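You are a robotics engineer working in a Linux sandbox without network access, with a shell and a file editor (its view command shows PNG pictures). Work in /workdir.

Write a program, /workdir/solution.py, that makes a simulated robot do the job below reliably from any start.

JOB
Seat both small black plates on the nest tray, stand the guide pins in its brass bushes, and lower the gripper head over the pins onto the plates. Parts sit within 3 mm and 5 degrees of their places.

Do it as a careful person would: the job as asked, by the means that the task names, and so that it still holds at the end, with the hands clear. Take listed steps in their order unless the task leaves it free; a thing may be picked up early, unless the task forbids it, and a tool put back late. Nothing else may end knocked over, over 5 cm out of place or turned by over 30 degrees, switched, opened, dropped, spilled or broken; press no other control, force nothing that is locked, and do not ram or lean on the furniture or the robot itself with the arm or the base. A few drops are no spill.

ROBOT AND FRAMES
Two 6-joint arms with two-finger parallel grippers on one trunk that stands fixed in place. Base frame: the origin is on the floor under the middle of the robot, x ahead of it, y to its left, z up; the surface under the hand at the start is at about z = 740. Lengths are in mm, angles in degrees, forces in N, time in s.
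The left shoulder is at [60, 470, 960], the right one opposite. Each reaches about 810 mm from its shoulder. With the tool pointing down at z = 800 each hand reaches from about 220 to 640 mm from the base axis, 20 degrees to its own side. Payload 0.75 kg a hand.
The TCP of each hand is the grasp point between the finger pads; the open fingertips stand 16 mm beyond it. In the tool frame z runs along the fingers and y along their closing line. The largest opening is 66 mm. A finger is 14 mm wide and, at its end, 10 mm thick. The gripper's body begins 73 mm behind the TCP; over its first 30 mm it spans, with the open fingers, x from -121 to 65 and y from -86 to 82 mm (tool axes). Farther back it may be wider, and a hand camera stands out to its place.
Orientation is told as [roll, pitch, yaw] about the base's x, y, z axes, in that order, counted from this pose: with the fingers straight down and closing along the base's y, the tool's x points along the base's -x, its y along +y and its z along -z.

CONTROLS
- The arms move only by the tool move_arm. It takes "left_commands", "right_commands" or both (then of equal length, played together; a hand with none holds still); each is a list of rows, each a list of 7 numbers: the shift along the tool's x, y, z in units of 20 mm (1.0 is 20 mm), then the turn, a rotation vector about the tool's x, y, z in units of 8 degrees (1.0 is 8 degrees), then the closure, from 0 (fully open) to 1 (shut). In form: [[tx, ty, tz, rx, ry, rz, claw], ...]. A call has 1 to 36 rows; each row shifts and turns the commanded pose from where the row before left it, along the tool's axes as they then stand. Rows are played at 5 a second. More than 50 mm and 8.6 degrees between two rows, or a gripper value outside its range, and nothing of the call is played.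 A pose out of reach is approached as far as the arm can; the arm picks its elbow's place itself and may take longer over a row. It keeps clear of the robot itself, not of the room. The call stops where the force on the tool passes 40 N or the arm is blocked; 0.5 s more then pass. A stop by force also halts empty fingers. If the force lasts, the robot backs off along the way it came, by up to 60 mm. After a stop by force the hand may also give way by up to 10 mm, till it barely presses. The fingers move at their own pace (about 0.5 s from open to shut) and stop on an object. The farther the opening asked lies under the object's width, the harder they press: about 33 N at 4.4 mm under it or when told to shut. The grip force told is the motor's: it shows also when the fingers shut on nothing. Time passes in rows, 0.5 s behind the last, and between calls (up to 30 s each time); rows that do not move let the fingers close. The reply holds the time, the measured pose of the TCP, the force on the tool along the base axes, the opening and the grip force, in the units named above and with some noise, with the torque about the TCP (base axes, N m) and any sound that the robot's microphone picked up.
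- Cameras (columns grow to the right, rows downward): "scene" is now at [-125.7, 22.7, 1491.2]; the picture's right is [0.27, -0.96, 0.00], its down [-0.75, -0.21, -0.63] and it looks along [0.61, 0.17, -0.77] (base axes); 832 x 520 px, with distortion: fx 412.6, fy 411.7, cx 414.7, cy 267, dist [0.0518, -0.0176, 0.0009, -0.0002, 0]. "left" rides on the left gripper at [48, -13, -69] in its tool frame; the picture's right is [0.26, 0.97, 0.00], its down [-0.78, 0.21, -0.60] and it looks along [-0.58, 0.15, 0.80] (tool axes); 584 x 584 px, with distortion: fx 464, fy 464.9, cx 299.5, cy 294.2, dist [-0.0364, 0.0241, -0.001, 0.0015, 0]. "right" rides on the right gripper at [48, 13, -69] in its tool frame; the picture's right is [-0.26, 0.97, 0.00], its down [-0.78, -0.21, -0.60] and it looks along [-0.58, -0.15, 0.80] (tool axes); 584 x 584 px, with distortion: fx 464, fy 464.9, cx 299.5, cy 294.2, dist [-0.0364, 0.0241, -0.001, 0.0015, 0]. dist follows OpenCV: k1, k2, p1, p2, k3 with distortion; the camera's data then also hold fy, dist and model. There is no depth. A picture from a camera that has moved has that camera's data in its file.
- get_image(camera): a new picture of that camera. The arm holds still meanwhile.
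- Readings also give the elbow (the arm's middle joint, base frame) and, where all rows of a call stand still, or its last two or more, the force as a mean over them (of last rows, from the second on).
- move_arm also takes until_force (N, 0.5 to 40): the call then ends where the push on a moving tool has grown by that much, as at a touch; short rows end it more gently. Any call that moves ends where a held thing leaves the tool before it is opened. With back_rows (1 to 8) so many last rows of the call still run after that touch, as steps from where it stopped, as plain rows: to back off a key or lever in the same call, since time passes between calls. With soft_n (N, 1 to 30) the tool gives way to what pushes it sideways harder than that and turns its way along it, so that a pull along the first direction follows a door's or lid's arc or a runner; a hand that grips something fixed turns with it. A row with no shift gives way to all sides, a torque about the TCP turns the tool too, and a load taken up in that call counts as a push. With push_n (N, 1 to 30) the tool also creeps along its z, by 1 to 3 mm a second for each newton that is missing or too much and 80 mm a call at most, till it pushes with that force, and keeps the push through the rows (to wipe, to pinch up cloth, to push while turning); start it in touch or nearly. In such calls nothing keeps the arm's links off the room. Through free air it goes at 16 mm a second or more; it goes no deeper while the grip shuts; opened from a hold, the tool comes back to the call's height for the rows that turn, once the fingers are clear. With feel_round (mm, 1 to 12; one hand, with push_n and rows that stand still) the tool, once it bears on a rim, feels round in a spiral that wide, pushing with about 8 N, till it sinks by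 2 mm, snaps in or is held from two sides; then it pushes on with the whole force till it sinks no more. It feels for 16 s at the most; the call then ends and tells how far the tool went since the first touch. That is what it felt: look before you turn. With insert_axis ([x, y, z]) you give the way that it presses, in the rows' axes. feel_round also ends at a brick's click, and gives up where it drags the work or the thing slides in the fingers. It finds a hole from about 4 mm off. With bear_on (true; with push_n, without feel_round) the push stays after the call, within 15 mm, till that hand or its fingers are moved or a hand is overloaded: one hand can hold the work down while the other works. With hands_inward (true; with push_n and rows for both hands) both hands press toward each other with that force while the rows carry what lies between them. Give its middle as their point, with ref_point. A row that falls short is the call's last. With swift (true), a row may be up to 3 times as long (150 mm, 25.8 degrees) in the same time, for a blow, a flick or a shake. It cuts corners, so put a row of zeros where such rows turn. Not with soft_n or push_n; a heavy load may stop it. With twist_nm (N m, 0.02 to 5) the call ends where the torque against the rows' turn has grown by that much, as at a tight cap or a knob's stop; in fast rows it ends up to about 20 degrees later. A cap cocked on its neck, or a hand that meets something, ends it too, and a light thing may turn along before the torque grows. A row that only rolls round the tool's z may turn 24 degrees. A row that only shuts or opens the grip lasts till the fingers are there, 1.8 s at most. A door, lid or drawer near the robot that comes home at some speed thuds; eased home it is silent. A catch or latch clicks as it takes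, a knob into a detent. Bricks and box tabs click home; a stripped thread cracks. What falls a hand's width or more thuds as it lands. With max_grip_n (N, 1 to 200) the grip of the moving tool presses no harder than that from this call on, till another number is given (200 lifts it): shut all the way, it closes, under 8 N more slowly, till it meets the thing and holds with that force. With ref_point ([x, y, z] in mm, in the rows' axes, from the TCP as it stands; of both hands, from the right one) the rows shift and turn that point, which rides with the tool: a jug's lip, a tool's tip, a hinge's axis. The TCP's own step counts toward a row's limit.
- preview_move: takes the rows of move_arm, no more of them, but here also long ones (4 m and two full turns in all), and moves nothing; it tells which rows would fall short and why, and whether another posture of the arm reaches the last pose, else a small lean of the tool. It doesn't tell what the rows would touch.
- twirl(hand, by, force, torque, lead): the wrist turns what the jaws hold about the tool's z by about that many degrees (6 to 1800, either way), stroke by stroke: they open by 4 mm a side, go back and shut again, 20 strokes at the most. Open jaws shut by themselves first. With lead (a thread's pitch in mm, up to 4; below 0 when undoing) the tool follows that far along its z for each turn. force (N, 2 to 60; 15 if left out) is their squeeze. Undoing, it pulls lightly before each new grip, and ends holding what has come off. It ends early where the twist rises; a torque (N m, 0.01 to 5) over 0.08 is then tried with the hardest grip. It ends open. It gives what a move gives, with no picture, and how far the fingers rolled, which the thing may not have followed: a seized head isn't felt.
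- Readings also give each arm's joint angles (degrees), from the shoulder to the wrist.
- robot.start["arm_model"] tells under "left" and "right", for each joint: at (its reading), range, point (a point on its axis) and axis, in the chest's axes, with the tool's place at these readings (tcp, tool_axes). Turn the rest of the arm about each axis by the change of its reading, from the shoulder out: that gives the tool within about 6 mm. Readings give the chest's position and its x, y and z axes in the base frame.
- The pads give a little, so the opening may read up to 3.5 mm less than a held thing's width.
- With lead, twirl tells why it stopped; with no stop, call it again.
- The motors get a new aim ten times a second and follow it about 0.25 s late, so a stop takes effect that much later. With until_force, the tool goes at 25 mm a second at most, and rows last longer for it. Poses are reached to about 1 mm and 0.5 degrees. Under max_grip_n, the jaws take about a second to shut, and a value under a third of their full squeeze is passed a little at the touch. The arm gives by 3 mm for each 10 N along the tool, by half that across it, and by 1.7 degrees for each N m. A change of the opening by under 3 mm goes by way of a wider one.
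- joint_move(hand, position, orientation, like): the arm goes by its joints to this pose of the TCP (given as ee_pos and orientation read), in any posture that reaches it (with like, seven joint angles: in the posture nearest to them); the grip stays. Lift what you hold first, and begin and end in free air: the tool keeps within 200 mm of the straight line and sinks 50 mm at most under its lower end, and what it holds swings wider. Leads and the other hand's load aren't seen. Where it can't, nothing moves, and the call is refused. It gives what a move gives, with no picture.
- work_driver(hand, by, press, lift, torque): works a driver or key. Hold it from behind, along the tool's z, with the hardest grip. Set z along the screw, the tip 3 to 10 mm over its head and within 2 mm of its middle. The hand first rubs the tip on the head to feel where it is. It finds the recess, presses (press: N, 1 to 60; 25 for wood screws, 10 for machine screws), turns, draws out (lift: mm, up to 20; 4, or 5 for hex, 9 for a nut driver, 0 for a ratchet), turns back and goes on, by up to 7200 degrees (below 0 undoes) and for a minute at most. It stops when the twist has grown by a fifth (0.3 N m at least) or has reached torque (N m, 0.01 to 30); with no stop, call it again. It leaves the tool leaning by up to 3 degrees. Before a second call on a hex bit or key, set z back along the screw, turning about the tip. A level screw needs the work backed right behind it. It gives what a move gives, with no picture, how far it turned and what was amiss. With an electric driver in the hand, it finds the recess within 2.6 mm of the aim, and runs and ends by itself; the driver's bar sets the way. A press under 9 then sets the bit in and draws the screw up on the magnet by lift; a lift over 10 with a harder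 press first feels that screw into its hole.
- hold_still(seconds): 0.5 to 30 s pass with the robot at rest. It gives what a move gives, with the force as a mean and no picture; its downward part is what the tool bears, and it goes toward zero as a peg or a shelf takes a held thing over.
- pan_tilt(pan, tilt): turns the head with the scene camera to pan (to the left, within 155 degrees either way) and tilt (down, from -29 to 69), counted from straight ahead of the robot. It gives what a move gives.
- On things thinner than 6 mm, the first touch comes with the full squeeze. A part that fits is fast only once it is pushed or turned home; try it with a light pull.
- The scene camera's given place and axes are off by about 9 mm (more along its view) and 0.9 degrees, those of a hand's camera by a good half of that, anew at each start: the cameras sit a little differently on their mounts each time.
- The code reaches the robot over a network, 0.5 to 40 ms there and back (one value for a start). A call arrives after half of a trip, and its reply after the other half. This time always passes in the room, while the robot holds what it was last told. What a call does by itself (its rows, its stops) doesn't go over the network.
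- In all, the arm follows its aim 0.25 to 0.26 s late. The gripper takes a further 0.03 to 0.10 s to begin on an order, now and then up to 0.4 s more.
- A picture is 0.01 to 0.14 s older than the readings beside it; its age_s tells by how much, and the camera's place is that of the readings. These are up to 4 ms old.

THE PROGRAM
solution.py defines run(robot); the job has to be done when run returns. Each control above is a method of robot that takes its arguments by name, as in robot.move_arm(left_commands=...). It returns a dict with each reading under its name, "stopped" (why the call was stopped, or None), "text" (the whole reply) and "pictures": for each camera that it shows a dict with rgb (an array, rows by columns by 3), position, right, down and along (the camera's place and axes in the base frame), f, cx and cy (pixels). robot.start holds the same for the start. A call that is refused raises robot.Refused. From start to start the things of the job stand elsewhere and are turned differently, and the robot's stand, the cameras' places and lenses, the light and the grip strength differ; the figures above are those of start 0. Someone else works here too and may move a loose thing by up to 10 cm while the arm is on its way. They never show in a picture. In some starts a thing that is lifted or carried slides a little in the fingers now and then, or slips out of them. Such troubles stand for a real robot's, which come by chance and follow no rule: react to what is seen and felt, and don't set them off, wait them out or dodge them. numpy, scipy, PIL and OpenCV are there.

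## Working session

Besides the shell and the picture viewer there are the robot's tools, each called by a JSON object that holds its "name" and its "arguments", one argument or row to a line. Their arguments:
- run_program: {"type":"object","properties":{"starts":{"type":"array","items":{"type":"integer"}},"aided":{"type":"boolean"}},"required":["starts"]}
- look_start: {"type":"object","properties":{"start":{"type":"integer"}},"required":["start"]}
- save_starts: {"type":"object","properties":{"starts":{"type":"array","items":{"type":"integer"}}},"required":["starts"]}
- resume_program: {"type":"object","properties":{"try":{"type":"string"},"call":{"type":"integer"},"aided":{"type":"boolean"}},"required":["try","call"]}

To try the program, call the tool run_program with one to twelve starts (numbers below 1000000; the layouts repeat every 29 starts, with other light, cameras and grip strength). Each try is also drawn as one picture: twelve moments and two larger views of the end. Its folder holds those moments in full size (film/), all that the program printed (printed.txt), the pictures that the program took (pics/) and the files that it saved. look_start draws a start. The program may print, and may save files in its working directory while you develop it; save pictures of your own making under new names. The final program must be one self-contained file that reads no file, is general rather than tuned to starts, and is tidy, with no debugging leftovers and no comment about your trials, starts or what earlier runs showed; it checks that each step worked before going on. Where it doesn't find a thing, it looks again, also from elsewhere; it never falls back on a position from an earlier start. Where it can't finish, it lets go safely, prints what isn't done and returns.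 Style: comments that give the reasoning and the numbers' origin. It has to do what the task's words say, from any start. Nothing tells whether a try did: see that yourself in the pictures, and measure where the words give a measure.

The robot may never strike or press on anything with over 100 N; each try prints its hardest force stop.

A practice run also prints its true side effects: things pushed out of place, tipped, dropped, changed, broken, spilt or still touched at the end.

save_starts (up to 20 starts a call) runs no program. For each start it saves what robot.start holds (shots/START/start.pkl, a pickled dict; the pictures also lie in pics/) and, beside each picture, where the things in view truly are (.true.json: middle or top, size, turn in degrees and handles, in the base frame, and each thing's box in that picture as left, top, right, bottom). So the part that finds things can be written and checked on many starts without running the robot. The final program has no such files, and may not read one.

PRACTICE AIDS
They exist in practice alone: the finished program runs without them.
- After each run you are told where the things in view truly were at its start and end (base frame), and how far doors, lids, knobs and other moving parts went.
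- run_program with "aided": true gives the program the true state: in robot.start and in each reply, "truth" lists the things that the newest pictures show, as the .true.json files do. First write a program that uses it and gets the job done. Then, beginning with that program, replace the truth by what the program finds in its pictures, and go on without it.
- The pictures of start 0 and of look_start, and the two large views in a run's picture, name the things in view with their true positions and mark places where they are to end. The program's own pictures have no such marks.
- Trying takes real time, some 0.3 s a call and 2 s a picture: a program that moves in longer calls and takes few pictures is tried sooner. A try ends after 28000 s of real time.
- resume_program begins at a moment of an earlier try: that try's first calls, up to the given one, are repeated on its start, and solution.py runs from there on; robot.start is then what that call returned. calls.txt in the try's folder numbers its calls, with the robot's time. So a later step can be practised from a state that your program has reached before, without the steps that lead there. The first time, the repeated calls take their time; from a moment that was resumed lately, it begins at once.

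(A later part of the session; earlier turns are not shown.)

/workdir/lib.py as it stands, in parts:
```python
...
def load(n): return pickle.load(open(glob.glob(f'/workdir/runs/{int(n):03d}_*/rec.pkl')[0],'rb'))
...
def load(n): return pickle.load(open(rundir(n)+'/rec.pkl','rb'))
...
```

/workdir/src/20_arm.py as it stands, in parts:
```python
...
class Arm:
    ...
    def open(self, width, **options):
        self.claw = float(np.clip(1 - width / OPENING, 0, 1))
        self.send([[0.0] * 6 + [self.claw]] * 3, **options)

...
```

```bash
cd /workdir && cat src/20_arm.py src/30_room.py
```

```text
# ---------------------------------------------------------------- moving an arm

# How far the arm's weight drags the shoulder and elbow below their aim.
SAG = np.array([0.0, 0.6, 0.35, 0.0, 0.0, 0.0])
# What a miss counts: sideways in full, height and tilt little, as things are set down by feel,
# and a degree of yaw what it makes at the head's bushes.
MISS_WEIGHTS = np.array([1.0, 1.0, 0.3, 0.6, 0.6, 1.5])


class Arm:
    """One arm, moved in true poses: the joint readings plus offsets that the pictures give."""

    def __init__(self, robot, side):
        self.robot, self.side = robot, side
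        self.offsets = np.zeros(6)
        self.mount = camera_mount(side)
        self.wound = np.zeros(6)  # how far each joint's aim is ahead of it, within the dead band
        self.claw = 0.0
        self.take(robot.start)

    def take(self, reply):
        self.reply = reply
        # The third of the seven joints is fixed. The angles are less noisy than the pose reading.
        self.reading = np.delete(np.array(reply[self.side + "_joint angles"], float), 2)
        self.width = reply[self.side + "_gripper_width"]
        self.force = np.array(reply[self.side + "_force"], float)
        return reply

    @property
    def q(self):
        return self.reading + self.offsets

    @property
    def tool(self):
        return forward(self.side, self.q)

    def solve(self, T, slack=0.0):
        """Joint angles for the true pose T, or None where it is out of comfortable reach."""
        q = joints(self.side, T)
        if q is None:
            return None
        inside = (q - self.offsets >= JOINT_MIN - slack) & (q - self.offsets <= JOINT_MAX + slack)
        return q if inside.all() else None

    def dead_band(self, q):
        """Half the play that friction gives each joint, from stepping the arm to and fro.

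        The shoulder's grows with the load on it, and so with the hand's distance.
        """
        distance = np.linalg.norm((forward(self.side, q)[:3, 3] - SHOULDER[self.side])[:2])
        return np.array([0.12, 0.22 + 0.00105 * distance, 0.42, 0.1, 0.1, 0.1])

    def send(self, rows, **options):
        return self.take(self.robot.move_arm(**{self.side + "_commands": rows}, **options))

    def play(self, path, rest=1, **options):
        """Run through true joint angles. Each joint is aimed a dead band ahead, so that it follows.

        Rows count from the commanded pose, which is never told, so they are built as steps from
        where the arm is measured to be. Returns False if the move was stopped.
        """
        begin = last = self.q
        aim, rows = forward(self.side, begin + self.wound - SAG), []
        for q in path:
            band = self.dead_band(q)
            self.wound = np.clip(self.wound + 15 * (q - last), -band, band)
            goal = forward(self.side, q + self.wound - SAG)
            step = numbers(inverse(aim) @ goal)
            parts = int(max(np.linalg.norm(step[:3]) / 48, np.linalg.norm(step[3:]) / 8.4)) + 1
            rows += [[*map(float, step / parts / [20, 20, 20, 8, 8, 8]), self.claw]] * parts
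            last, aim = q, goal
        rows += [[0.0] * 6 + [self.claw]] * rest
        for first in range(0, len(rows), 36):
            if self.send(rows[first:first + 36], **options)["stopped"]:
                self.wound = np.zeros(6)
                return False
        if np.abs(last - begin).max() < 3:
            self.wound = np.clip(self.wound + last - self.q, -band, band)
        return True

    def line(self, goal, step=25.0, **options):
        """Go straight to a pose, step mm a row."""
        here = self.tool
        spin = numbers(goal @ inverse(here))[3:]
        way = goal[:3, 3] - here[:3, 3]
        count = int(max(np.linalg.norm(way) / step, np.linalg.norm(spin) / 6)) + 1
        path = [self.solve(shift(here[:3, 3] + way * t) @ turn(spin * t) @ pose(here[:3, :3]), slack=8)
                for t in np.arange(1, count + 1) / count]
        if any(q is None for q in path):
            raise GiveUp("a straight move leaves the %s arm's reach" % self.side)
        return self.play(path, **options)

    def miss(self, q, goal, point):
        T = forward(self.side, q)
        return MISS_WEIGHTS * np.r_[carry(T, point) - carry(goal, point), numbers(T @ inverse(goal))[3:]]

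    def correct(self, goal, point, **options):
        """One step toward a pose near by, for a point of the tool's frame.

        The big joints stick, so they are left alone when nearly right, and the wrist makes up for them.
        """
        q, want = self.q, self.solve(goal, slack=8)
        if want is None:
            raise GiveUp("a place lies beyond the %s arm's reach" % self.side)
        q = np.where(np.abs(want - q) > (0.12, 0.17, 0.22, 0, 0, 0), want, q)
        q[3:] = least_squares(lambda wrist: self.miss(np.r_[q[:3], wrist], goal, point), q[3:], max_nfev=4).x
        return self.play([q], **options)

    def settle(self, goal, point=(0, 0, 0), tolerance=0.8, tries=8):
        """Take out what friction left over."""
        for _ in range(tries):
            if np.linalg.norm(self.miss(self.q, goal, point)) < tolerance or not self.correct(goal, point):
                return

    def open(self, width, **options):
        self.claw = float(np.clip(1 - width / OPENING, 0, 1))
        self.send([[0.0] * 6 + [self.claw]] * 3, **options)

    def swing(self, q, step=40.0):
        """Go to the joint angles q, all joints together, starting and ending gently."""
        begin = self.q
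        poses = [forward(self.side, begin + (q - begin) * t) for t in np.linspace(0, 1, 9)]
        length, turned = np.sum([gap(a, b) for a, b in zip(poses, poses[1:])], axis=0)
        count = int(max(length / step, turned / 7)) + 2
        pace = np.minimum(np.minimum(np.arange(count) + 1, count - np.arange(count)), 2.0)
        return self.play([begin + (q - begin) * t for t in np.cumsum(pace) / pace.sum()], rest=2)


# ---------------------------------------------------------------- keeping clear of things

FAR = 2000.0
# What stands round the work area, as boxes (x from, x to, y from, y to, height) from the tray's
# middle, measured in the scene picture: two signs, the wall, the valve panel and its leads.
FURNITURE = [(340, FAR, 145, FAR, 320), (328, FAR, -FAR, -440, 320), (540, FAR, -FAR, FAR, 900),
             (130, 320, 200, FAR, 65), (-FAR, 130, 188, FAR, 18)]
PLATFORM = (200.0, 95.0)  # the robot's own deck: its front edge, and its height over the bench


class Relief:
    """The height of what stands on the bench, on a grid. A hand is free while it stays above it."""
    CELL, LOW, HIGH = 2.0, np.array([0.0, -800.0]), np.array([1000.0, 800.0])

    def __init__(self, tray_place, things):
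        self.height = np.full(self.cells(self.HIGH)[::-1], TABLE, "f4")
        self.grown = {}
        for x0, x1, y0, y1, height in FURNITURE:
            self.add(lattice((x0, y0, height), (x1, y1, height), 3 * FAR) + (*tray_place[:2], TABLE))
        self.add(lattice((-FAR, -FAR, TABLE), (PLATFORM[0], FAR, TABLE + PLATFORM[1]), 3 * FAR))
        for shoulder in SHOULDER.values():
            self.add(outline(250, 250, 125, 40)[0] + shoulder + 60 * UP)
        for thing in things:
            for solid in thing.shape.solids:
                self.add(carry(thing.pose, solid.corners))

    def cells(self, points):
        return np.round((points[..., :2] - self.LOW) / self.CELL).astype("i4")

    def add(self, corners):
        inside = cv2.fillConvexPoly(np.zeros(self.height.shape, "u1"), cv2.convexHull(self.cells(corners)), 1) > 0
        self.height[inside] = np.maximum(self.height[inside], corners[:, 2].max())

    def under(self, points, margin):
        """The greatest height within margin of each point."""
        if margin not in self.grown:
            size = 2 * round(margin / self.CELL) + 1
            self.grown[margin] = cv2.dilate(self.height, cv2.getStructuringElement(cv2.MORPH_ELLIPSE, (size, size)))
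        cells = np.clip(self.cells(points), 0, np.array(self.height.shape[::-1]) - 1)
        return self.grown[margin][cells[..., 1], cells[..., 0]]

    def clearance(self, points, margin):
        return float((points[..., 2] - self.under(points, margin)).min())


def arm_points(side, q, cloud):
    """The hand's cloud at these joint angles, and points along the underside of the forearm."""
    elbow, wrist, tool = links(side, q)
    return np.vstack([carry(tool, cloud), np.linspace(wrist, elbow, 8)[:-2] - 40 * UP])


def route(arm, begin, end, relief, cloud):
    """Joint angles to pass on a free way from begin to end, or None.

    Raising the shoulder, and folding the elbow if need be, lifts the hand from any posture.
    The first and last stretch may be as tight as the ends are.
    """
    def room(q, margin):
        return relief.clearance(arm_points(arm.side, q, cloud), margin)

    def free(a, b, margin, least):
        count = int(np.abs(b - a) @ (1, 1, 1, 0.4, 0.4, 0.25)) + 2
        return all(room(q, margin) >= least for q in np.linspace(a, b, count))

    def raised(q):
        least = min(room(q, 6) - 2, 6)
        options = [q + (0, -lift, fold * lift, 0, -fold * lift / 2, 0) for lift in (0, 3, 6, 10, 15, 22, 30)
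                   for fold in ((0, 1) if lift else (0,))]
        return [o for o in options if o[2] < JOINT_MAX[2] and room(o, 16) >= 16 and free(q, o, 6, least)]

    ways = itertools.product(raised(begin), raised(end))
    for a, b in sorted(ways, key=lambda way: np.abs(way[0] - begin).sum() + np.abs(way[1] - end).sum()):
        if free(a, b, 16, 16):
            return [q for q, apart in ((a, a - begin), (b, b - end)) if apart.any()] + [end]
    return None
```

```bash
cd /workdir && cat src/40_cell.py src/dev_rec.py exp_survey.py lib.py
```

```text
# ---------------------------------------------------------------- looking, and calibrating on the tray

# Out to the sides, where an idle arm is out of the other's way and of the scene camera's.
PARKED = {"left": shift(330, 520, 1020) @ tool_axes(10), "right": shift(330, -520, 1020) @ tool_axes(-10)}
# Until the bench is surveyed, anything may stand on it as high as a pin, and the arms may be 4 cm off.
UNSURVEYED = Shape("unknown", [Prism(1500, 2000, 0, 0, 125, spacing=FAR)])
# The tray is seen from these sides: azimuth from the arm's own, lean, distance.
TRAY_VIEWS = [(-140, -30, 300), (-35, -5, 210), (0, 20, 250), (35, 10, 420), (70, -20, 330), (140, -35, 360)]
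# From the tray's middle: spots whose views overlap on the mat behind and to the right of it.
SURVEY_SPOTS = {"left": [(130, 50), (300, 40), (280, -60), (150, -140), (30, -200)],
                "right": [(230, -140), (230, -260), (110, -300), (0, -280)]}


class Cell:
    """The robot, and what it knows of the bench."""

    def __init__(self, robot):
        self.robot = robot
        self.arms = {side: Arm(robot, side) for side in SHOULDER}
        self.tray, self.things = None, []

    def relief(self, without=()):
        things = [thing for thing in self.things + [self.tray] if thing not in without]
        return Relief(self.tray.pose[:3, 3], things)

    def picture(self, arm):
        view = View(self.robot.get_image(camera=arm.side)["pictures"][arm.side], np.eye(4))
        view.arm, view.reading, view.width = arm, arm.reading, arm.width
        return self.aim(view)

    @staticmethod
    def aim(view):
        """Give a hand's view its camera pose and finger mask from the arm's present calibration."""
        view.camera = forward(view.arm.side, view.reading + view.arm.offsets) @ view.arm.mount
        view.uncover()
        for finger in fingers(view.width)[0]:
            view.cover(carry(inverse(view.arm.mount), finger.corners))
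        return view

    def travel(self, arm, goal, load=None):
        """Move a hand, with the thing that it holds, to a pose by a free way."""
        for other in self.arms.values():
            if other is not arm and gap(other.tool, PARKED[other.side])[0] > 80 and goal is not PARKED[arm.side]:
                self.travel(other, PARKED[other.side])
        cloud = np.vstack([HAND_POINTS, finger_points(arm.width)] + ([load.cloud] if load else []))
        end = arm.solve(goal, slack=8)
        way = None if end is None else route(arm, arm.q, end, self.relief(), cloud)
        if way is None:
            raise GiveUp("the %s arm finds no free way" % arm.side)
        for q in way:
            if not arm.swing(q):
                raise GiveUp("the %s arm was stopped on its way: %s" % (arm.side, arm.reply["stopped"]))

    def viewpoint(self, arm, target, distance, azimuth, lean):
        """The free tool pose nearest to these wishes that shows target clear of the fingers."""
        relief, cloud = self.relief(), np.vstack([HAND_POINTS, finger_points(OPENING)])
        sight = carry(pose(arm.mount[:3, :3]), unit(np.array([0, -0.22, 1])))
        azimuth += heading(target - SHOULDER[arm.side])
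        wishes = itertools.product(range(-180, 180, 10), range(-45, 46, 5), (1, 1.2, 1.5, 1.9))
        for spin, tilt, far in sorted(wishes, key=lambda w: 0.3 * abs(w[0]) + abs(w[1] - lean) + 100 * w[2]):
            axes = tool_axes(azimuth + spin, tilt)
            T = shift(target - carry(axes, arm.mount[:3, 3] + sight * distance * far)) @ axes
            q = arm.solve(T)
            if q is not None and abs(q[3]) < 60 and relief.clearance(arm_points(arm.side, q, cloud), 24) > 20:
                return T
        return None

    def look(self, arm, target, distance, azimuth=0.0, lean=-10.0):
        """A list with the hand's view of target; empty if it can't be seen from anywhere."""
        T = self.viewpoint(arm, np.array(target, float), distance, azimuth, lean)
        if T is None:
            return []
        self.travel(arm, T)
        return [self.picture(arm)]

    def find_tray(self):
        """Find the tray roughly with the scene camera, which is up to 3 cm off on the bench."""
        for pan, tilt in ((3, 50), (20, 55), (-15, 55), (10, 42)):
            self.robot.pan_tilt(pan=pan, tilt=tilt)
            shot = self.robot.get_image(camera="scene")["pictures"]["scene"]
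            axes = Rotation.from_matrix(np.array([shot["right"], shot["down"], shot["along"]]).T).as_matrix()
            view = View(shot, pose(axes, shot["position"]))
            edges = EdgeMap([view], (220, -300, TABLE - 12), (620, 400, TABLE + 52))
            guesses = edges.search(TRAY, [shift(0, 0, TABLE + dz) for dz in (-16, 0, 16)], 5, yaws=(-90, 90))
            best = max((refine(guess, [view], (3, 2, 1.5), (15, 15, 15, 2, 2, 5)) for guess in guesses),
                       key=lambda thing: thing.score)
            if best.score > 0.55:
                eye, middle = view.camera[:3, 3], best.middle
                place = eye + (middle - eye) * (TABLE + TRAY.middle[2] - eye[2]) / (middle[2] - eye[2])
                self.tray = Thing(TRAY, shift(*place[:2], TABLE) @ turn(0, 0, heading(best.pose[:3, 0])))
                return
        raise GiveUp("the nest tray was not found")

    def sight_tray(self, view):
        """The camera's pose in the tray's frame, and its covariance; None if the tray doesn't show well."""
        middle, yaw = self.tray.middle, heading(self.tray.pose[:3, 0])
        edges = EdgeMap([view], middle - (70, 70, 45), middle + (70, 70, 65))
        guesses = edges.search(TRAY, [shift(0, 0, TABLE + dz) for dz in range(-40, 41, 8)], 3, (yaw - 10, yaw + 12))
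        fits = [refine(guess, [view], (10, 6, 4, 2.5, 1.5), (20, 20, 20, 5, 5, 5)) for guess in guesses]
        best = max(fits, key=lambda thing: thing.score, default=None)
        if best is None or best.score < 0.7 or agreement(best, [view])[1] < 150:
            return None
        _, covariance = fit(TRAY, [view], lambda x: [inverse(view.camera @ nudge(x)) @ best.pose],
                            (20, 20, 20, 5, 5, 5), (1.5,))
        return inverse(best.pose) @ view.camera, covariance

    def sight_fingers(self, arm, views):
        """The camera's mount as the open fingers show it, and its covariance."""
        bare = [copy.copy(view) for view in views]
        for view in bare:
            view.uncover()
        shape = fingers(np.mean([view.width for view in views]))[1]
        x, covariance = fit(shape, bare, lambda x: [inverse(arm.mount @ nudge(x))] * len(bare),
                            (4, 4, 4, 0.5, 0.5, 0.5), (20, 12, 6, 3, 2))
        return arm.mount @ nudge(x), covariance

    def adjust(self, sightings, mounts):
        """Solve for the joints' offsets, the cameras' mounts and the tray's pose."""
        # As the task has it: the joints are degrees off, the cameras millimetres, and more along their view.
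        spread = np.r_[20, 20, 0.7, 0.05, 0.05, 2, [2, 2, 2, 2, 2, 2, 3, 3, 5, 0.4, 0.4, 0.4] * 2]
        noise = np.diag([0.4, 0.4, 0.4, 0.08, 0.08, 0.08]) ** 2  # readings come in tenths of a degree
        level = shift(*self.tray.pose[:2, 3], TABLE) @ turn(0, 0, heading(self.tray.pose[:3, 0]))

        def unpack(x):
            parts = dict(zip(self.arms, x[6:].reshape(2, 2, 6)))
            return (level @ nudge(x[:6]), {side: part[0] for side, part in parts.items()},
                    {side: camera_mount(side) @ nudge(part[1]) for side, part in parts.items()})

        def weighed(seen, covariance, expected):
            return np.linalg.solve(np.linalg.cholesky(covariance + noise), numbers(inverse(seen) @ expected))

        def misses(x):
            tray, offsets, mount = unpack(x)
            return np.concatenate(
                [weighed(tray @ camera, covariance, forward(side, reading + offsets[side]) @ mount[side])
                 for side, reading, camera, covariance in sightings]
                + [weighed(*mounts[side], mount[side]) for side in mounts] + [x / spread])

        tray, offsets, mount = unpack(least_squares(misses, 0 * spread, x_scale=spread, loss="soft_l1", f_scale=2).x)
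        self.tray = Thing(TRAY, tray)
        for side, arm in self.arms.items():
            arm.offsets, arm.mount = offsets[side], mount[side]

    def calibrate(self):
        """See the tray from several sides with each hand. Returns the views."""
        views, sightings, mounts = [], [], {}
        for arm in self.arms.values():
            own, seen = [], 0
            for attempt, (azimuth, lean, distance) in enumerate(TRAY_VIEWS * 2):
                if attempt >= len(TRAY_VIEWS) and seen >= 5:
                    break
                for view in self.look(arm, self.tray.middle, distance, azimuth + 20 * (attempt // 6), lean):
                    own.append(view)
                    sighting = self.sight_tray(view)
                    if sighting:
                        seen += 1
                        sightings.append((arm.side, view.reading, *sighting))
                        self.adjust(sightings, mounts)
            if seen < 3:
                raise GiveUp("the %s hand's camera doesn't see the tray well enough" % arm.side)
            mounts[arm.side] = self.sight_fingers(arm, own)
            self.adjust(sightings, mounts)
            views += own + self.overlook(arm)
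        return [self.aim(view) for view in views]

    def overlook(self, arm, azimuth=0.0):
        """Views of the work area on the arm's side.

        The camera looks ahead of the fingers, so far spots are seen steeply only with the hand turned round.
        """
        views = []
        for i, spot in enumerate(SURVEY_SPOTS[arm.side]):
            target = self.tray.pose[:3, 3] + (*spot, 0)
            far = np.linalg.norm((target - SHOULDER[arm.side])[:2]) > 560
            views += self.look(arm, target, 370, azimuth + (-1) ** i * (150 if far else 25), -35 if far else -15)
        return views


# ---- DEV ONLY
import pickle as _pickle, time as _time, traceback as _tb
np.set_printoptions(suppress=True,precision=1,linewidth=170)
class Rec:
    def __init__(s,robot): s.r=robot; s.start=robot.start; s.Refused=robot.Refused; s.log=[('start',{},robot.start)]
    def __getattr__(s,n):
        def f(**k):
            r=getattr(s.r,n)(**k); s.log.append((n,k,r)); return r
        return f
_run=run
def run(robot):
    r=Rec(robot)
    try: _run(r)
    except Exception: _tb.print_exc(); print('CRASH',_tb.format_exc()[-600:])
    _pickle.dump(r.log,open('rec.pkl','wb'))
    print('calls',len(r.log),'pics',sum(l[0]=='get_image' for l in r.log),'cpu',round(_time.process_time()))

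def run(robot):
    cell=Cell(robot)
    for s,a in cell.arms.items(): a.swing(a.solve(PARKED[s]))
    cell.find_tray(); print('scene tray',numbers(cell.tray.pose))
    cell.things=[Thing(UNSURVEYED,shift(0,0,TABLE))]
    views=cell.calibrate()
    print('tray',numbers(cell.tray.pose),len(views))
    for s,a in cell.arms.items(): print(s,a.offsets,numbers(inverse(camera_mount(s))@a.mount))
    import pickle; pickle.dump((cell.tray.pose,{s:(a.offsets,a.mount) for s,a in cell.arms.items()}),open('cal.pkl','wb'))
import glob,pickle,sys
for _f in sorted(glob.glob('/workdir/src/[0-9]*.py')): exec(compile(open(_f).read(),_f,'exec'))
np.set_printoptions(suppress=True,precision=2,linewidth=190)
def load(n): return pickle.load(open(glob.glob(f'/workdir/runs/{int(n):03d}_*/rec.pkl')[0],'rb'))
def rq(r,h): return np.delete(np.array(r[h+'_joint angles'],float),2)
def grid(T,cols,out='/workdir/v/a.png'):
    H=max(t.shape[0] for t in T);W=max(t.shape[1] for t in T)
    T=[np.pad(t,((0,H-t.shape[0]),(0,W-t.shape[1]),(0,0))) for t in T]
    while len(T)%cols: T.append(T[0]*0)
    cv2.imwrite(out,np.vstack([np.hstack(T[i:i+cols]) for i in range(0,len(T),cols)]))
def pics(n):
    "list of (camera, shot, last reply, truth)"
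    out=[];L=load(n);last=L[0][2]
    for name,k,r in L[1:]:
        if name=='get_image': out.append((k['camera'],r['pictures'][k['camera']],last,r.get('truth')))
        elif 'left_ee_pos' in r: last=r
    return out
def given(shot): return pose(Rotation.from_matrix(np.array([shot['right'],shot['down'],shot['along']]).T).as_matrix(),shot['position'])
def draw(view,things,s=1.5,crop=None,mask=False,others=True):
    im=view.rgb[...,::-1].copy()
    if mask: im[view.clear==0,2]=120
    im=cv2.resize(im,None,fx=s,fy=s,interpolation=cv2.INTER_CUBIC); A=[]
    for t in things:
        P,uv,n,off=view.match(t.shape,inverse(view.camera)@t.pose,2.0,[o for o in things if o is not t] if others else ()); A+=list(uv)
        for p,o in zip(uv,off): cv2.circle(im,tuple(np.round(((p+.5)*s-.5)*16).astype(int)),int(12+s*3),(0,0,255) if abs(o)<1 else (255,255,0),-1,cv2.LINE_AA,4)
    if crop and len(A):
        a=np.maximum(np.min(A,0)-crop,0)*s;b=(np.max(A,0)+crop)*s; im=im[int(a[1]):int(b[1]),int(a[0]):int(b[0])]
    return im
import os
def rundir(n):
    n=str(n); return glob.glob('/workdir/runs/%03d_start%s'%(int(n.split('.')[0]),n.split('.')[1] if '.' in n else '*'))[0]
def load(n): return pickle.load(open(rundir(n)+'/rec.pkl','rb'))
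class Fake:
    def __init__(s,start): s.start=start
def survey(n,cal=None):
    "cell with the run's calibration, its hand views, truth"
    L=load(n); cell=Cell(Fake(L[0][2])); tp,A=cal or pickle.load(open(rundir(n)+'/cal.pkl','rb')); cell.tray=Thing(TRAY,tp); V=[]; tr={}
    for s,a in cell.arms.items(): a.offsets,a.mount=A[s]
    for t in L[0][2].get('truth',[]): tr[(t['name'],tuple(t['centre']))]=t
    for cam,shot,r,truth in pics(n):
        for t in truth or []: tr[(t['name'],tuple(t['centre']))]=t
        if cam=='scene': cell.scene=View(shot,given(shot)); continue
        v=View(shot,np.eye(4)); v.arm=cell.arms[cam]; v.reading=rq(r,cam); v.width=r[cam+'_gripper_width']; V.append(cell.aim(v))
    return cell,V,list(tr.values())
SETS=['12.0']+['13.%d'%s for s in(1,9,10,12,13,20,23,24,26)]
```

View /workdir/start0/pics/000_scene.png

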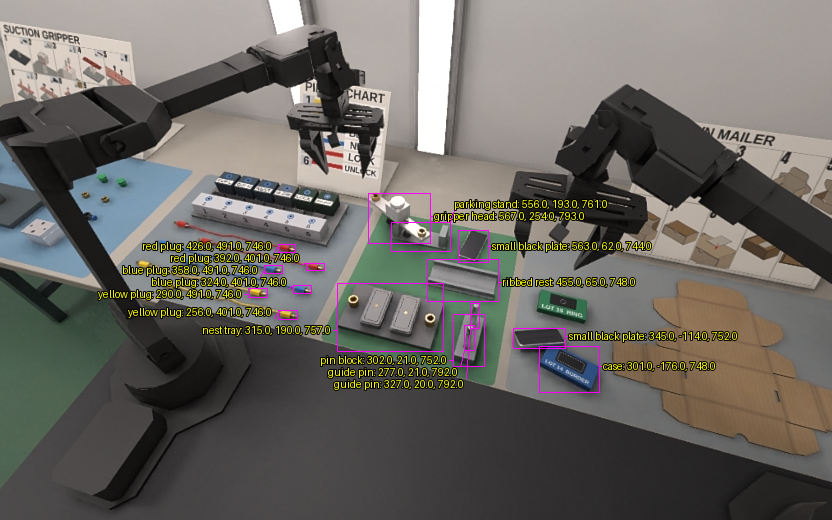

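```bash
cd /workdir && cat t13.py pv.py t19.py t20.py t18.py; ls runs
```

```text
from lib import *
import time
def darkmask(v):
    g=cv2.GaussianBlur(v.rgb,(0,0),1.5).max(2)
    m=cv2.morphologyEx((g<62).astype('u1'),cv2.MORPH_OPEN,np.ones((7,7),'u1')); n,lab=cv2.connectedComponents(m)
    ids=set(lab[-1])|set(lab[250:,0])|set(lab[250:,-1]); ids.discard(0)
    v.clear&=cv2.dilate(np.isin(lab,list(ids)).astype('u1'),np.ones((9,9),'u1'))==0
def calib(S,tray0,extra=False):
    sides=['left','right']
    spread=np.r_[20,20,1,.05,.05,2,np.tile([2,2,2,2,2,2,3,3,5,.4,.4,.4],2)]
    def un(x): return tray0@nudge(x[:6]),{s:(x[6+12*i:12+12*i],camera_mount(s)@nudge(x[12+12*i:18+12*i])) for i,s in enumerate(sides)}
    def raw(x):
        t,A=un(x); return [numbers(inverse(t@ct)@forward(s,q+A[s][0])@A[s][1]) for s,q,ct,W in S]
    def res(x): return np.concatenate([W@r for r,(s,q,ct,W) in zip(raw(x),S)]+[x/spread])
    o=least_squares(res,np.zeros(30),x_scale=spread); return o,un(o.x),raw(o.x)
def run_cal(n,verbose=True):
    P=pics(n); L=load(n); tr=[t for p in P for t in p[3] if t['name']=='nest tray'][0]; c=np.array(tr['centre']); tray=Thing(TRAY,shift(c[0],c[1],TABLE)); S=[];V=[]
    for i,(cam,shot,r,_) in enumerate(P):
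        if cam=='scene': V.append(View(shot,given(shot))); continue
        v=View(shot,forward(cam,rq(r,cam))@camera_mount(cam)); darkmask(v); V.append(v); v.q=rq(r,cam); v.side=cam; v.width=r[cam+'_gripper_width']
        if not v.shows(v.project(c+np.array([[0,30,0],[0,-30,0]]))).all() or v.width<60: continue
        m=EdgeMap([v],c+[-60,-60,-45],c+[60,60,65]); F=m.search(TRAY,[shift(0,0,TABLE+dz) for dz in range(-40,41,8)],1,yaws=(-10,10))
        f=refine(F[0],[v],(10,6,4,2.5,1.5),[20]*3+[5]*3); v.camera=tray.pose@inverse(f.pose)@v.camera
        C=register(v,tray,(1.5,),[20]*3+[5]*3)*1.0+np.diag([.5]*3+[.08]*3)**2
        if verbose: print(i,cam,round(f.score,2),np.sqrt(np.diag(C)))
        if f.score>.7: S.append((cam,v.q,inverse(tray.pose)@v.camera,np.linalg.inv(np.linalg.cholesky(C))))
    o,(t,A),R=calib(S,tray.pose); sd=np.sqrt(np.diag(np.linalg.inv(o.jac.T@o.jac)))
    if verbose:
        for r in R: print(r)
        print('tray',o.x[:6],sd[:6],'cost',o.cost)
        for k in(6,12,18,24): print(o.x[k:k+6],sd[k:k+6])
    for v in V:
        if hasattr(v,'q'): v.tool=forward(v.side,v.q+A[v.side][0]); v.camera=v.tool@A[v.side][1]; v.mount=A[v.side][1]
    return V,t,A,P
if __name__=='__main__':
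    V,t,A,P=run_cal(8); pickle.dump(([(v.camera,getattr(v,'tool',None)) for v in V],t,A),open('cal8.pkl','wb'))
import sys,cv2,numpy as np,glob
# pv.py run cols scale idx...   (idx = n-th picture taken; may be i:x0:y0:x1:y1 ; a-b range)
fs=sorted(f for f in glob.glob(f'runs/{sys.argv[1]}*/pics/*.png') if '/000_' not in f)
cols,s=int(sys.argv[2]),float(sys.argv[3]);T=[];A=[]
for a in sys.argv[4:]:
    if '-' in a[1:]: u,v=a.split('-'); A+=[str(i) for i in range(int(u),min(int(v)+1,len(fs)))]
    else: A.append(a)
for a in A:
    a=list(map(int,a.split(':'))); im=cv2.imread(fs[a[0]])
    if len(a)>1: im=im[a[2]:a[4],a[1]:a[3]]
    im=cv2.resize(im,None,fx=s,fy=s,interpolation=cv2.INTER_AREA if s<1 else cv2.INTER_CUBIC)
    cv2.putText(im,str(a[0]%len(fs))+fs[a[0]].split('_')[-1][0],(3,14),0,0.5,(0,255,255),1); T.append(im)
H=max(t.shape[0] for t in T);W=max(t.shape[1] for t in T)
T=[np.pad(t,((0,H-t.shape[0]),(0,W-t.shape[1]),(0,0))) for t in T]
while len(T)%cols: T.append(T[0]*0)
cv2.imwrite('v/a.png',np.vstack([np.hstack(T[i:i+cols]) for i in range(0,len(T),cols)]))
from lib import *
import vis0
D=pickle.load(open('sight.pkl','rb'))
noise=np.diag([.4,.4,.4,.08,.08,.08])**2
def solve(c,S,M,side,feat,sig,free=False,fing=True):
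    S=[s for s in S if s[0]==side]; F=[feat(side,s[1]) for s in S]; W=[np.linalg.inv(np.linalg.cholesky(s[3]+noise)) for s in S]
    sp=np.r_[[20,20,.7,1] if free else [.3,.3,.4,.05],2,2,2,2,2,2,3,3,7,.4,.4,.4,sig]
    def raw(x):
        t=shift(c[0]+x[0],c[1]+x[1],740+x[2])@turn(0,0,x[3]); m=camera_mount(side)@nudge(x[10:16])
        return [numbers(inverse(t@s[2])@forward(side,s[1]+x[4:10]+f@x[16:])@m) for s,f in zip(S,F)]
    def res(x):
        r=[w@e for w,e in zip(W,raw(x))]+[x/sp]
        if fing: r.append(np.linalg.solve(np.linalg.cholesky(M[side][1]+noise),numbers(inverse(M[side][0]@nudge([.15,.42,0,.31,0,0]))@camera_mount(side)@nudge(x[10:16]))))
        return np.concatenate(r)
    o=least_squares(res,0*sp,x_scale=sp,method='lm'); return o,np.array(raw(o.x))
none=lambda s,q:np.zeros((6,0))
def flex(s,q): g=vis0.grav(s,q); return np.diag(g)[:,[1,2,4]]
def gain(s,q): return np.diag(np.radians(q-[50,25,80,0,70,0]))
def sines(s,q): return np.c_[np.diag(np.sin(np.radians(q))),np.diag(np.cos(np.radians(q)))]
if __name__=='__main__':
  for name,f,sig,free in(('free',none,[],True),('true',none,[],False),('flex',flex,[.5,.5,2],False),('gain',gain,[1]*6,False)):
    C=[];X=[];R=[]
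    for n,(c,S,M) in D.items():
        for side in SHOULDER:
            o,r=solve(c,S,M,side,f,sig,free); C.append(2*o.cost); X.append(o.x); R+=list(r)
    X=np.array(X); print(name,'chi2',np.round(C).astype(int),'\n rms',np.sqrt(np.mean(np.square(R),0)),'\n mean',X.mean(0),'\n sd',X.std(0))
from t19 import *
for n,(c,S,M) in D.items():
    out=n
    for side in SHOULDER:
        o,r=solve(c,S,M,side,none,[],True); u=unit((np.array(c)-SHOULDER[side])[:2]); sd=np.sqrt(np.diag(np.linalg.inv(o.jac.T@o.jac)))
        tang=np.degrees((o.x[1]*u[0]-o.x[0]*u[1])/np.linalg.norm((np.array(c)-SHOULDER[side])[:2]))
        out+='  %s rad %.1f yaw-tang %.2f z %.1f off %s'%(side[0],o.x[:2]@u,o.x[3]-tang,o.x[2],o.x[5:7].round(1))
        if o.cost>100: print(r)
    print(out)
from lib import *
import time
D={}
for n in SETS:
    cell,V,tr=survey(n); c=[t['centre'] for t in tr if t['name']=='nest tray'][0]; S=[]; t=time.time()
    for v in V:
        if v.shows(v.project(cell.tray.middle+np.array([[0,50,0],[0,-50,0]]))).all():
            s=cell.sight_tray(v)
            if s: S.append((v.arm.side,v.reading,*s))
    M={s:cell.sight_fingers(a,[v for v in V if v.arm is a]) for s,a in cell.arms.items()}
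    D[n]=(c,S,M); print(n,sum(s[0]=='left' for s in S),sum(s[0]=='right' for s in S),round(time.time()-t),[numbers(inverse(a.mount)@M[s][0]) for s,a in cell.arms.items()])
pickle.dump(D,open('sight.pkl','wb'))
003_start11
004_start0
005_start0
006_start0
007_start9
008_start9
009_start0
010_start0
011_start0
012_start0
013_start1
013_start10
013_start12
013_start13
013_start20
013_start23
013_start24
013_start26
013_start9
```

```bash
cd /workdir && python pv.py 008 3 1.0 9-14
```

```text
(no output)
```

View /workdir/v/a.png

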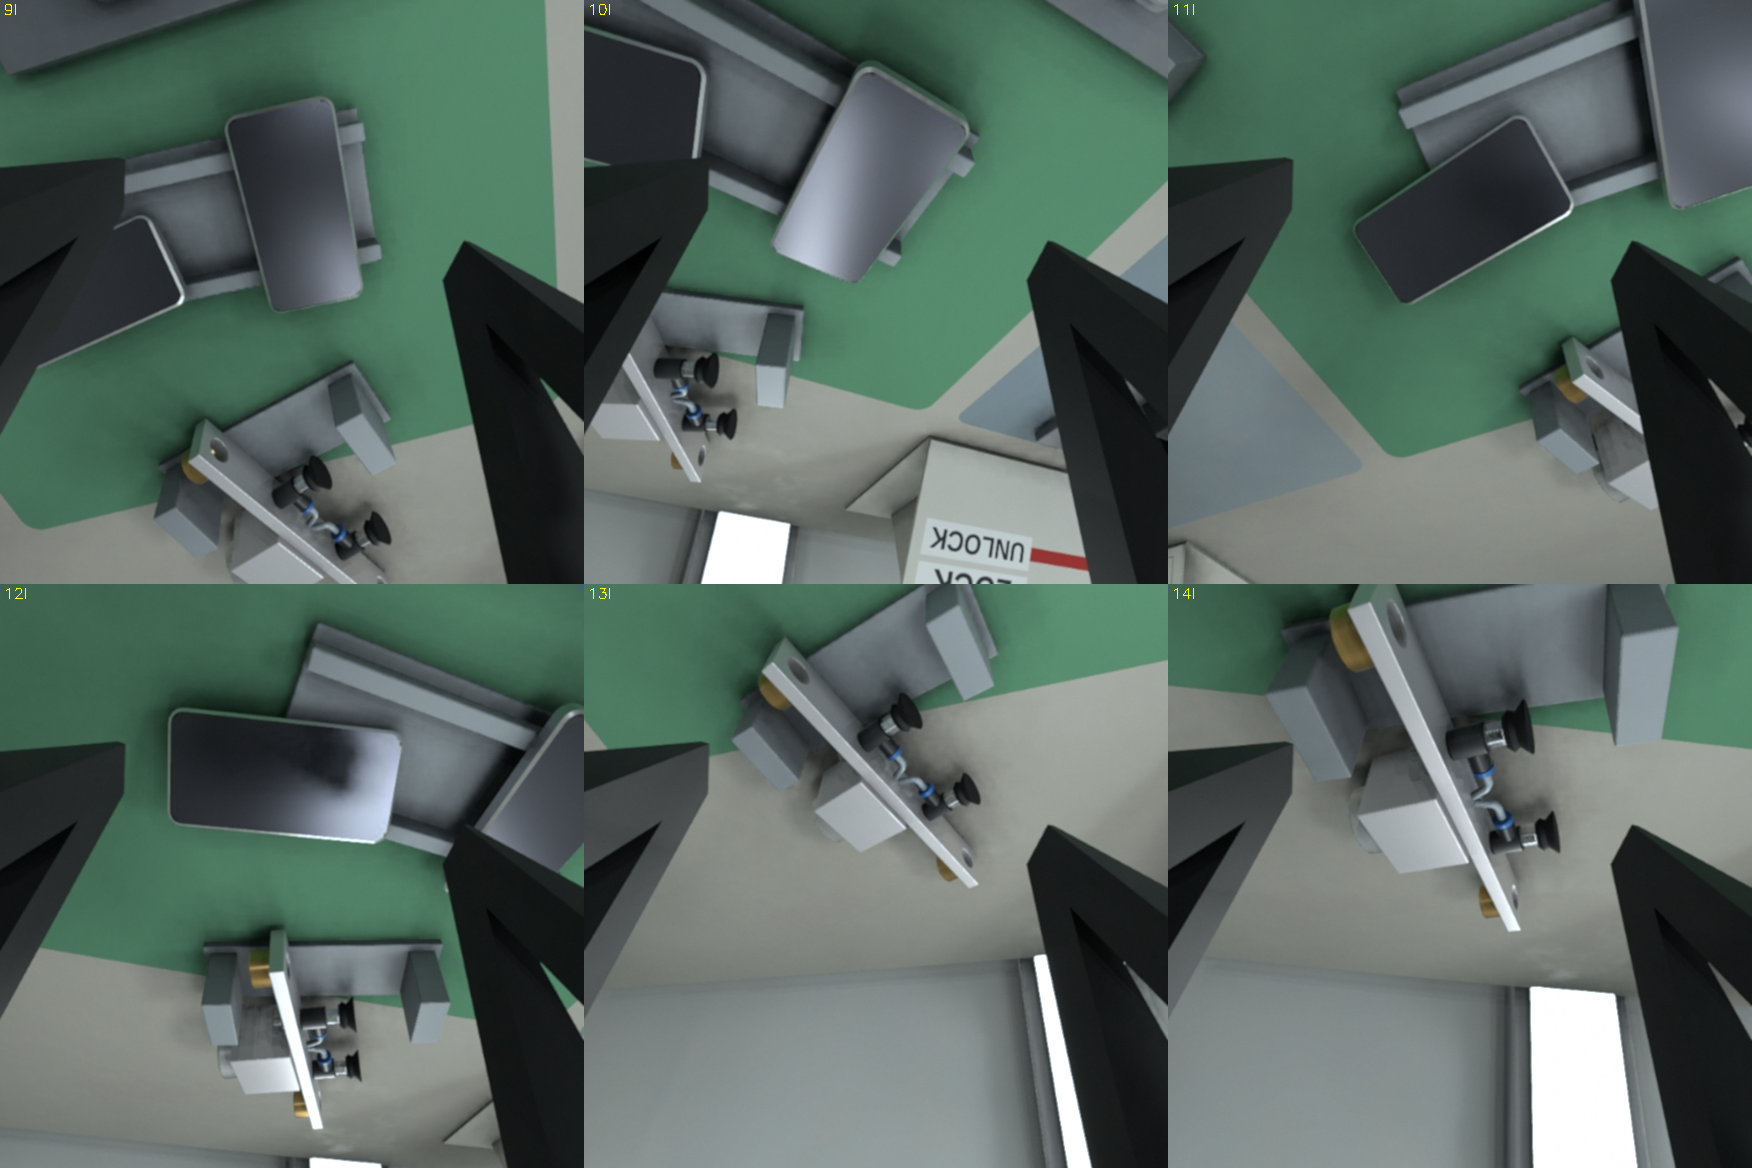

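```bash
cd /workdir && cat t15.py; python - <<'E'
import pickle
T=pickle.load(open('truth.pkl','rb'))
print(type(T)); 
k=list(T)[0]; print(T[k] if isinstance(T,dict) else T[0])
E
```

```text
from lib import *
import json
TR={}
for s in range(40):
    D={}
    for f in glob.glob(f'shots/{s}/pics/*.true.json'):
        j=json.load(open(f)); j=j if isinstance(j,list) else j['things']
        for t in j:
            if 'size' in t: D[(t['name'],tuple(t['centre']))]=t
    TR.setdefault(s%29,{}).update(D)
pickle.dump(TR,open('truth.pkl','wb'))
for s,D in TR.items():
    c=[np.array(t['centre']) for t in D.values() if t['name']=='nest tray'][0]
    out=f'{s} tray {c[0]:.0f},{c[1]:.0f}'
    for n,a in(('small black plate','P'),('gripper head','H'),('pin block','B'),('ribbed rest','R'),('parking stand','S'),('case','C')):
        out+=' '+a+''.join('(%d,%d'%tuple((t['centre']-c)[:2])+(',%d y%d t%d'%(t['centre'][2]-740,t['yaw']%180,t['tilt']) if a in'PH' else ' y%d'%(t['yaw']%180) if a=='B' else '')+')' for t in D.values() if t['name']==n)
    print(out)
<class 'dict'>
{('small black plate', (563.0, 62.0, 744.0)): {'name': 'small black plate', 'centre': [563.0, 62.0, 744.0], 'size': [46.0, 92.0, 8.0], 'yaw': -99.0, 'tilt': 0, 'foot_top_z': [740.0, 748.0]}, ('guide pin', (277.0, 21.0, 792.0)): {'name': 'guide pin', 'centre': [277.0, 21.0, 792.0], 'size': [12.0, 12.0, 94.0], 'yaw': -91.0, 'tilt': 0, 'foot_top_z': [745.0, 839.0]}, ('small black plate', (345.0, -114.0, 752.0)): {'name': 'small black plate', 'centre': [345.0, -114.0, 752.0], 'size': [46.0, 92.0, 8.0], 'yaw': -159.0, 'tilt': 22, 'foot_top_z': [740.0, 764.0]}, ('guide pin', (327.0, 20.0, 792.0)): {'name': 'guide pin', 'centre': [327.0, 20.0, 792.0], 'size': [12.0, 12.0, 94.0], 'yaw': -91.0, 'tilt': 0, 'foot_top_z': [745.0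, 839.0]}, ('gripper head', (567.0, 254.0, 793.0)): {'name': 'gripper head', 'centre': [567.0, 254.0, 793.0], 'size': [196.0, 40.0, 91.0], 'yaw': 59.0, 'tilt': 0, 'foot_top_z': [748.0, 839.0], 'box': [162, 239, 330, 394]}, ('red plug', (392.0, 401.0, 746.0)): {'name': 'red plug', 'centre': [392.0, 401.0, 746.0], 'size': [13.0, 15.0, 41.0], 'yaw': -90.0, 'tilt': 90, 'foot_top_z': [740.0, 753.0], 'box': [458, 180, 503, 204]}, ('nest tray', (315.0, 190.0, 757.0)): {'name': 'nest tray', 'centre': [315.0, 190.0, 757.0], 'size': [200.0, 115.0, 34.0], 'yaw': -90.0, 'tilt': 0, 'foot_top_z': [740.0, 774.0], 'box': [114, -11, 430, 125]}, ('blue plug', (324.0, 401.0, 746.0)): {'name': 'blue plug', 'centre': [324.0, 401.0, 746.0], 'size': [13.0, 15.0, 41.0], 'yaw': -90.0, 'tilt': 90, 'foot_top_z': [740.0, 753.0], 'box': [502, 99, 552, 129]}, ('parking stand', (556.0, 193.0, 761.0)): {'name': 'parking stand', 'centre': [556.0, 193.0, 761.0], 'size': [140.0, 48.0, 42.0], 'yaw': -90.0, 'tilt': 0, 'foot_top_z': [740.0, 782.0], 'box': [117, 227, 277, 310]}, ('pin block', (302.0, 21.0, 752.0)): {'name': 'pin block', 'centre': [302.0, 21.0, 752.0], 'size': [40.0, 100.0, 25.0], 'yaw': -91.0, 'tilt': 0, 'foot_top_z': [740.0, 765.0]}, ('case', (301.0, -176.0, 748.0)): {'name': 'case', 'centre': [301.0, -176.0, 748.0], 'size': [98.0, 52.0, 16.0], 'yaw': -106.0, 'tilt': 0, 'foot_top_z': [740.0, 756.0]}, ('yellow plug', (256.0, 401.0, 746.0)): {'name': 'yellow plug', 'centre': [256.0, 401.0, 746.0], 'size': [13.0, 15.0, 41.0], 'yaw': -90.0, 'tilt': 90, 'foot_top_z': [740.0, 753.0], 'box': [557, 2, 604, 37]}, ('red plug', (426.0, 491.0, 746.0)): {'name': 'red plug', 'centre': [426.0, 491.0, 746.0], 'size': [13.0, 15.0, 41.0], 'yaw': -90.0, 'tilt': 90, 'foot_top_z': [740.0, 753.0], 'box': [522, 157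, 572, 184]}, ('blue plug', (358.0, 491.0, 746.0)): {'name': 'blue plug', 'centre': [358.0, 491.0, 746.0], 'size': [13.0, 15.0, 41.0], 'yaw': -90.0, 'tilt': 90, 'foot_top_z': [740.0, 753.0], 'box': [579, 65, 604, 93]}, ('yellow plug', (290.0, 491.0, 746.0)): {'name': 'yellow plug', 'centre': [290.0, 491.0, 746.0], 'size': [13.0, 15.0, 41.0], 'yaw': -90.0, 'tilt': 90, 'foot_top_z': [740.0, 753.0]}, ('ribbed rest', (455.0, 65.0, 748.0)): {'name': 'ribbed rest', 'centre': [455.0, 65.0, 748.0], 'size': [150.0, 75.0, 16.0], 'yaw': -90.0, 'tilt': 0, 'foot_top_z': [740.0, 756.0], 'box': [-3, 46, 175, 195]}, ('case', (440.0, -155.0, 748.0)): {'name': 'case', 'centre': [440.0, -155.0, 748.0], 'size': [98.0, 52.0, 16.0], 'yaw': -92.0, 'tilt': 0, 'foot_top_z': [740.0, 756.0]}}
```

```bash
cd /workdir && python t15.py; python - <<'E'
import json,glob
from PIL import Image
import cv2,numpy as np
T=[]
for s in (2,3,4,5,6,7):
    im=cv2.imread(f'shots/{s}/pics/000_scene.png'); T.append(im)
cv2.imwrite('v/a.png',np.vstack([np.hstack(T[i:i+2]) for i in (0,2,4)]))
E
```

```text
0 tray 315,190 P(248,-128,4 y81 t0)(30,-304,12 y21 t22) H(252,64,53 y59 t0) B(-13,-169 y89) R(140,-125) S(241,3) C(-14,-366)(125,-345)
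1 tray 315,140 P(125,37,4 y159 t0)(184,-203,18 y18 t2)(185,-203,18 y18 t2) H(300,18,53 y90 t0)(300,19,53 y90 t0) B(-6,-162 y109) R(152,-176) S(274,-38) C(5,-345)
2 tray 365,240 P(163,-79,20 y79 t0)(153,-258,4 y119 t0) H(227,47,49 y163 t4) B(16,-146 y94) R(156,-119) S(177,57) C(149,-361)(245,-290)
3 tray 365,190 P(145,-41,12 y1 t10)(139,-281,12 y67 t10) H(241,-92,53 y102 t0) B(-3,-158 y101) R(134,-136) S(233,-38) C(119,-387)
4 tray 315,140 P(138,54,4 y52 t0)(253,-133,4 y74 t0) H(313,20,45 y85 t0) B(23,-220 y100) R(140,-125) S(240,5) C(5,-345)(125,-345)
5 tray 315,240 P(152,-13,6 y69 t5)(115,-241,4 y96 t0) H(348,-37,49 y113 t6) B(-3,-179 y82) R(154,-123) S(276,-31) C(5,-345)(125,-345)
6 tray 365,90 P(-22,-299,13 y0 t11)(165,-250,4 y102 t0) H(170,97,45 y68 t0) B(-14,-171 y95) R(140,-125) S(240,5) C(-28,-379)(125,-345)
7 tray 315,40 P(221,-175,13 y70 t11)(64,-270,12 y14 t10)(221,-174,13 y70 t11)(64,-269,12 y14 t10) H(150,75,45 y99 t0) B(24,-160 y95) R(152,-130)(152,-129) S(240,5) C(72,-365)(-32,-306)(73,-365)
8 tray 365,190 P(135,-225,15 y153 t15)(134,24,4 y137 t0) H(321,18,45 y78 t0) B(-31,-165 y65) R(122,-148) S(240,5) C(5,-345)(125,-345)
9 tray 365,190 P(144,-1,20 y86 t0)(155,-110,15 y9 t19) H(345,-58,20 y23 t90) B(13,-206 y104) R(141,-40) S C(5,-345)(125,-345)
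10 tray 365,90 P(107,-141,14 y4 t24)(225,-189,4 y105 t0) H(331,111,20 y154 t90) B(-26,-154 y73) R(145,-97) S(238,5) C(5,-345)(125,-345)
11 tray 315,190 P(241,-149,4 y152 t0)(123,-222,12 y59 t20) H(163,131,20 y32 t90) B(-9,-206 y70) R(131,-121) S(240,5) C(5,-345)(125,-345)
12 tray 365,190 P(101,39,17 y175 t3)(-34,-276,13 y39 t11) H(317,35,48 y123 t5) B(-22,-170 y69) R(130,-19) S(257,51) C(-10,-351)
13 tray 315,140 P(129,-55,12 y83 t22)(210,-197,12 y156 t22) H(323,-5,49 y151 t5) B(-11,-177 y99) R(141,-151) S(249,-23) C(5,-345)(125,-345)
14 tray 315,240 P(143,-274,12 y147 t10)(156,55,4 y32 t0) H(350,-28,45 y107 t0) B(9,-165 y99) R(140,-125) S C(114,-364)(227,-324)
15 tray 365,190 P(144,-106,20 y90 t0)(199,-173,15 y100 t13) H(196,64,49 y168 t5) B(31,-195 y91) R(144,-146) S(241,38) C(5,-345)(125,-345)
16 tray 365,90 P(222,-198,4 y9 t0)(-31,-315,12 y29 t22) H(167,81,49 y149 t5) B(-23,-154 y76) R(140,-125) S(207,40) C(-58,-390)(125,-345)
17 tray 315,140 P(148,21,4 y146 t0)(119,-245,4 y54 t0) H(345,19,45 y57 t0) B(17,-153 y89) R(140,-125) S(240,5) C(5,-345)
18 tray 315,140 P(131,-152,19 y142 t4)(110,-260,4 y89 t0) H(349,-16,45 y86 t0) B(0,-171 y121) R(148,-116) S C(5,-345)(104,-342)
19 tray 365,90 P(137,3,4 y137 t0)(128,-300,12 y50 t22) H(255,-159,45 y69 t0) B(-17,-189 y97) R(140,-125) S(240,5) C(5,-345)(111,-378)
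20 tray 315,140 P(193,-276,13 y146 t12)(129,9,12 y112 t22) H(309,-66,49 y26 t5) B(9,-219 y66) R(123,-95) S(254,-35) C(5,-345)(184,-361)
21 tray 315,90 P(140,1,4 y62 t0)(97,-308,12 y7 t11) H(310,-171,45 y5 t0) B(15,-154 y91) R(140,-125) S(240,5) C(5,-345)(143,-389)
22 tray 415,140 P(129,-22,20 y102 t0)(58,-245,4 y81 t0) H(261,16,53 y63 t0) B(12,-164 y81) R(138,-14) S C(5,-345)(125,-345)
23 tray 315,240 P(269,-137,4 y21 t0)(-5,-275,12 y122 t22) H(205,-250,45 y5 t0) B(25,-172 y82) R(140,-125) S(240,5) C(2,-348)(125,-345)
24 tray 315,140 P(210,-135,20 y23 t0)(-13,-263,13 y11 t11) H(247,17,20 y58 t90) B(-1,-159 y66) R(184,-153) S(145,76) C(10,-341)(125,-345)
25 tray 315,140 P(137,-82,20 y91 t0)(230,-196,4 y16 t0) H(81,-250,45 y5 t0) B(27,-151 y92) R(137,-122) S(240,5) C(5,-345)(125,-345)
26 tray 315,40 P(269,-138,4 y81 t0)(108,-252,4 y108 t0) H(125,28,20 y126 t90) B(-2,-165 y88) R(140,-125) S(223,13) C(5,-345)(125,-345)
27 tray 315,90 P(127,29,4 y15 t0)(64,-262,4 y0 t0) H(317,53,45 y37 t0) B(11,-163 y95) R(140,-125) S(240,5) C(5,-345)(125,-345)
28 tray 365,90 P(120,-12,6 y161 t2)(175,-133,16 y157 t19) H(343,107,20 y147 t90) B(-25,-218 y127) R(132,-131) S(240,5) C(5,-345)
```

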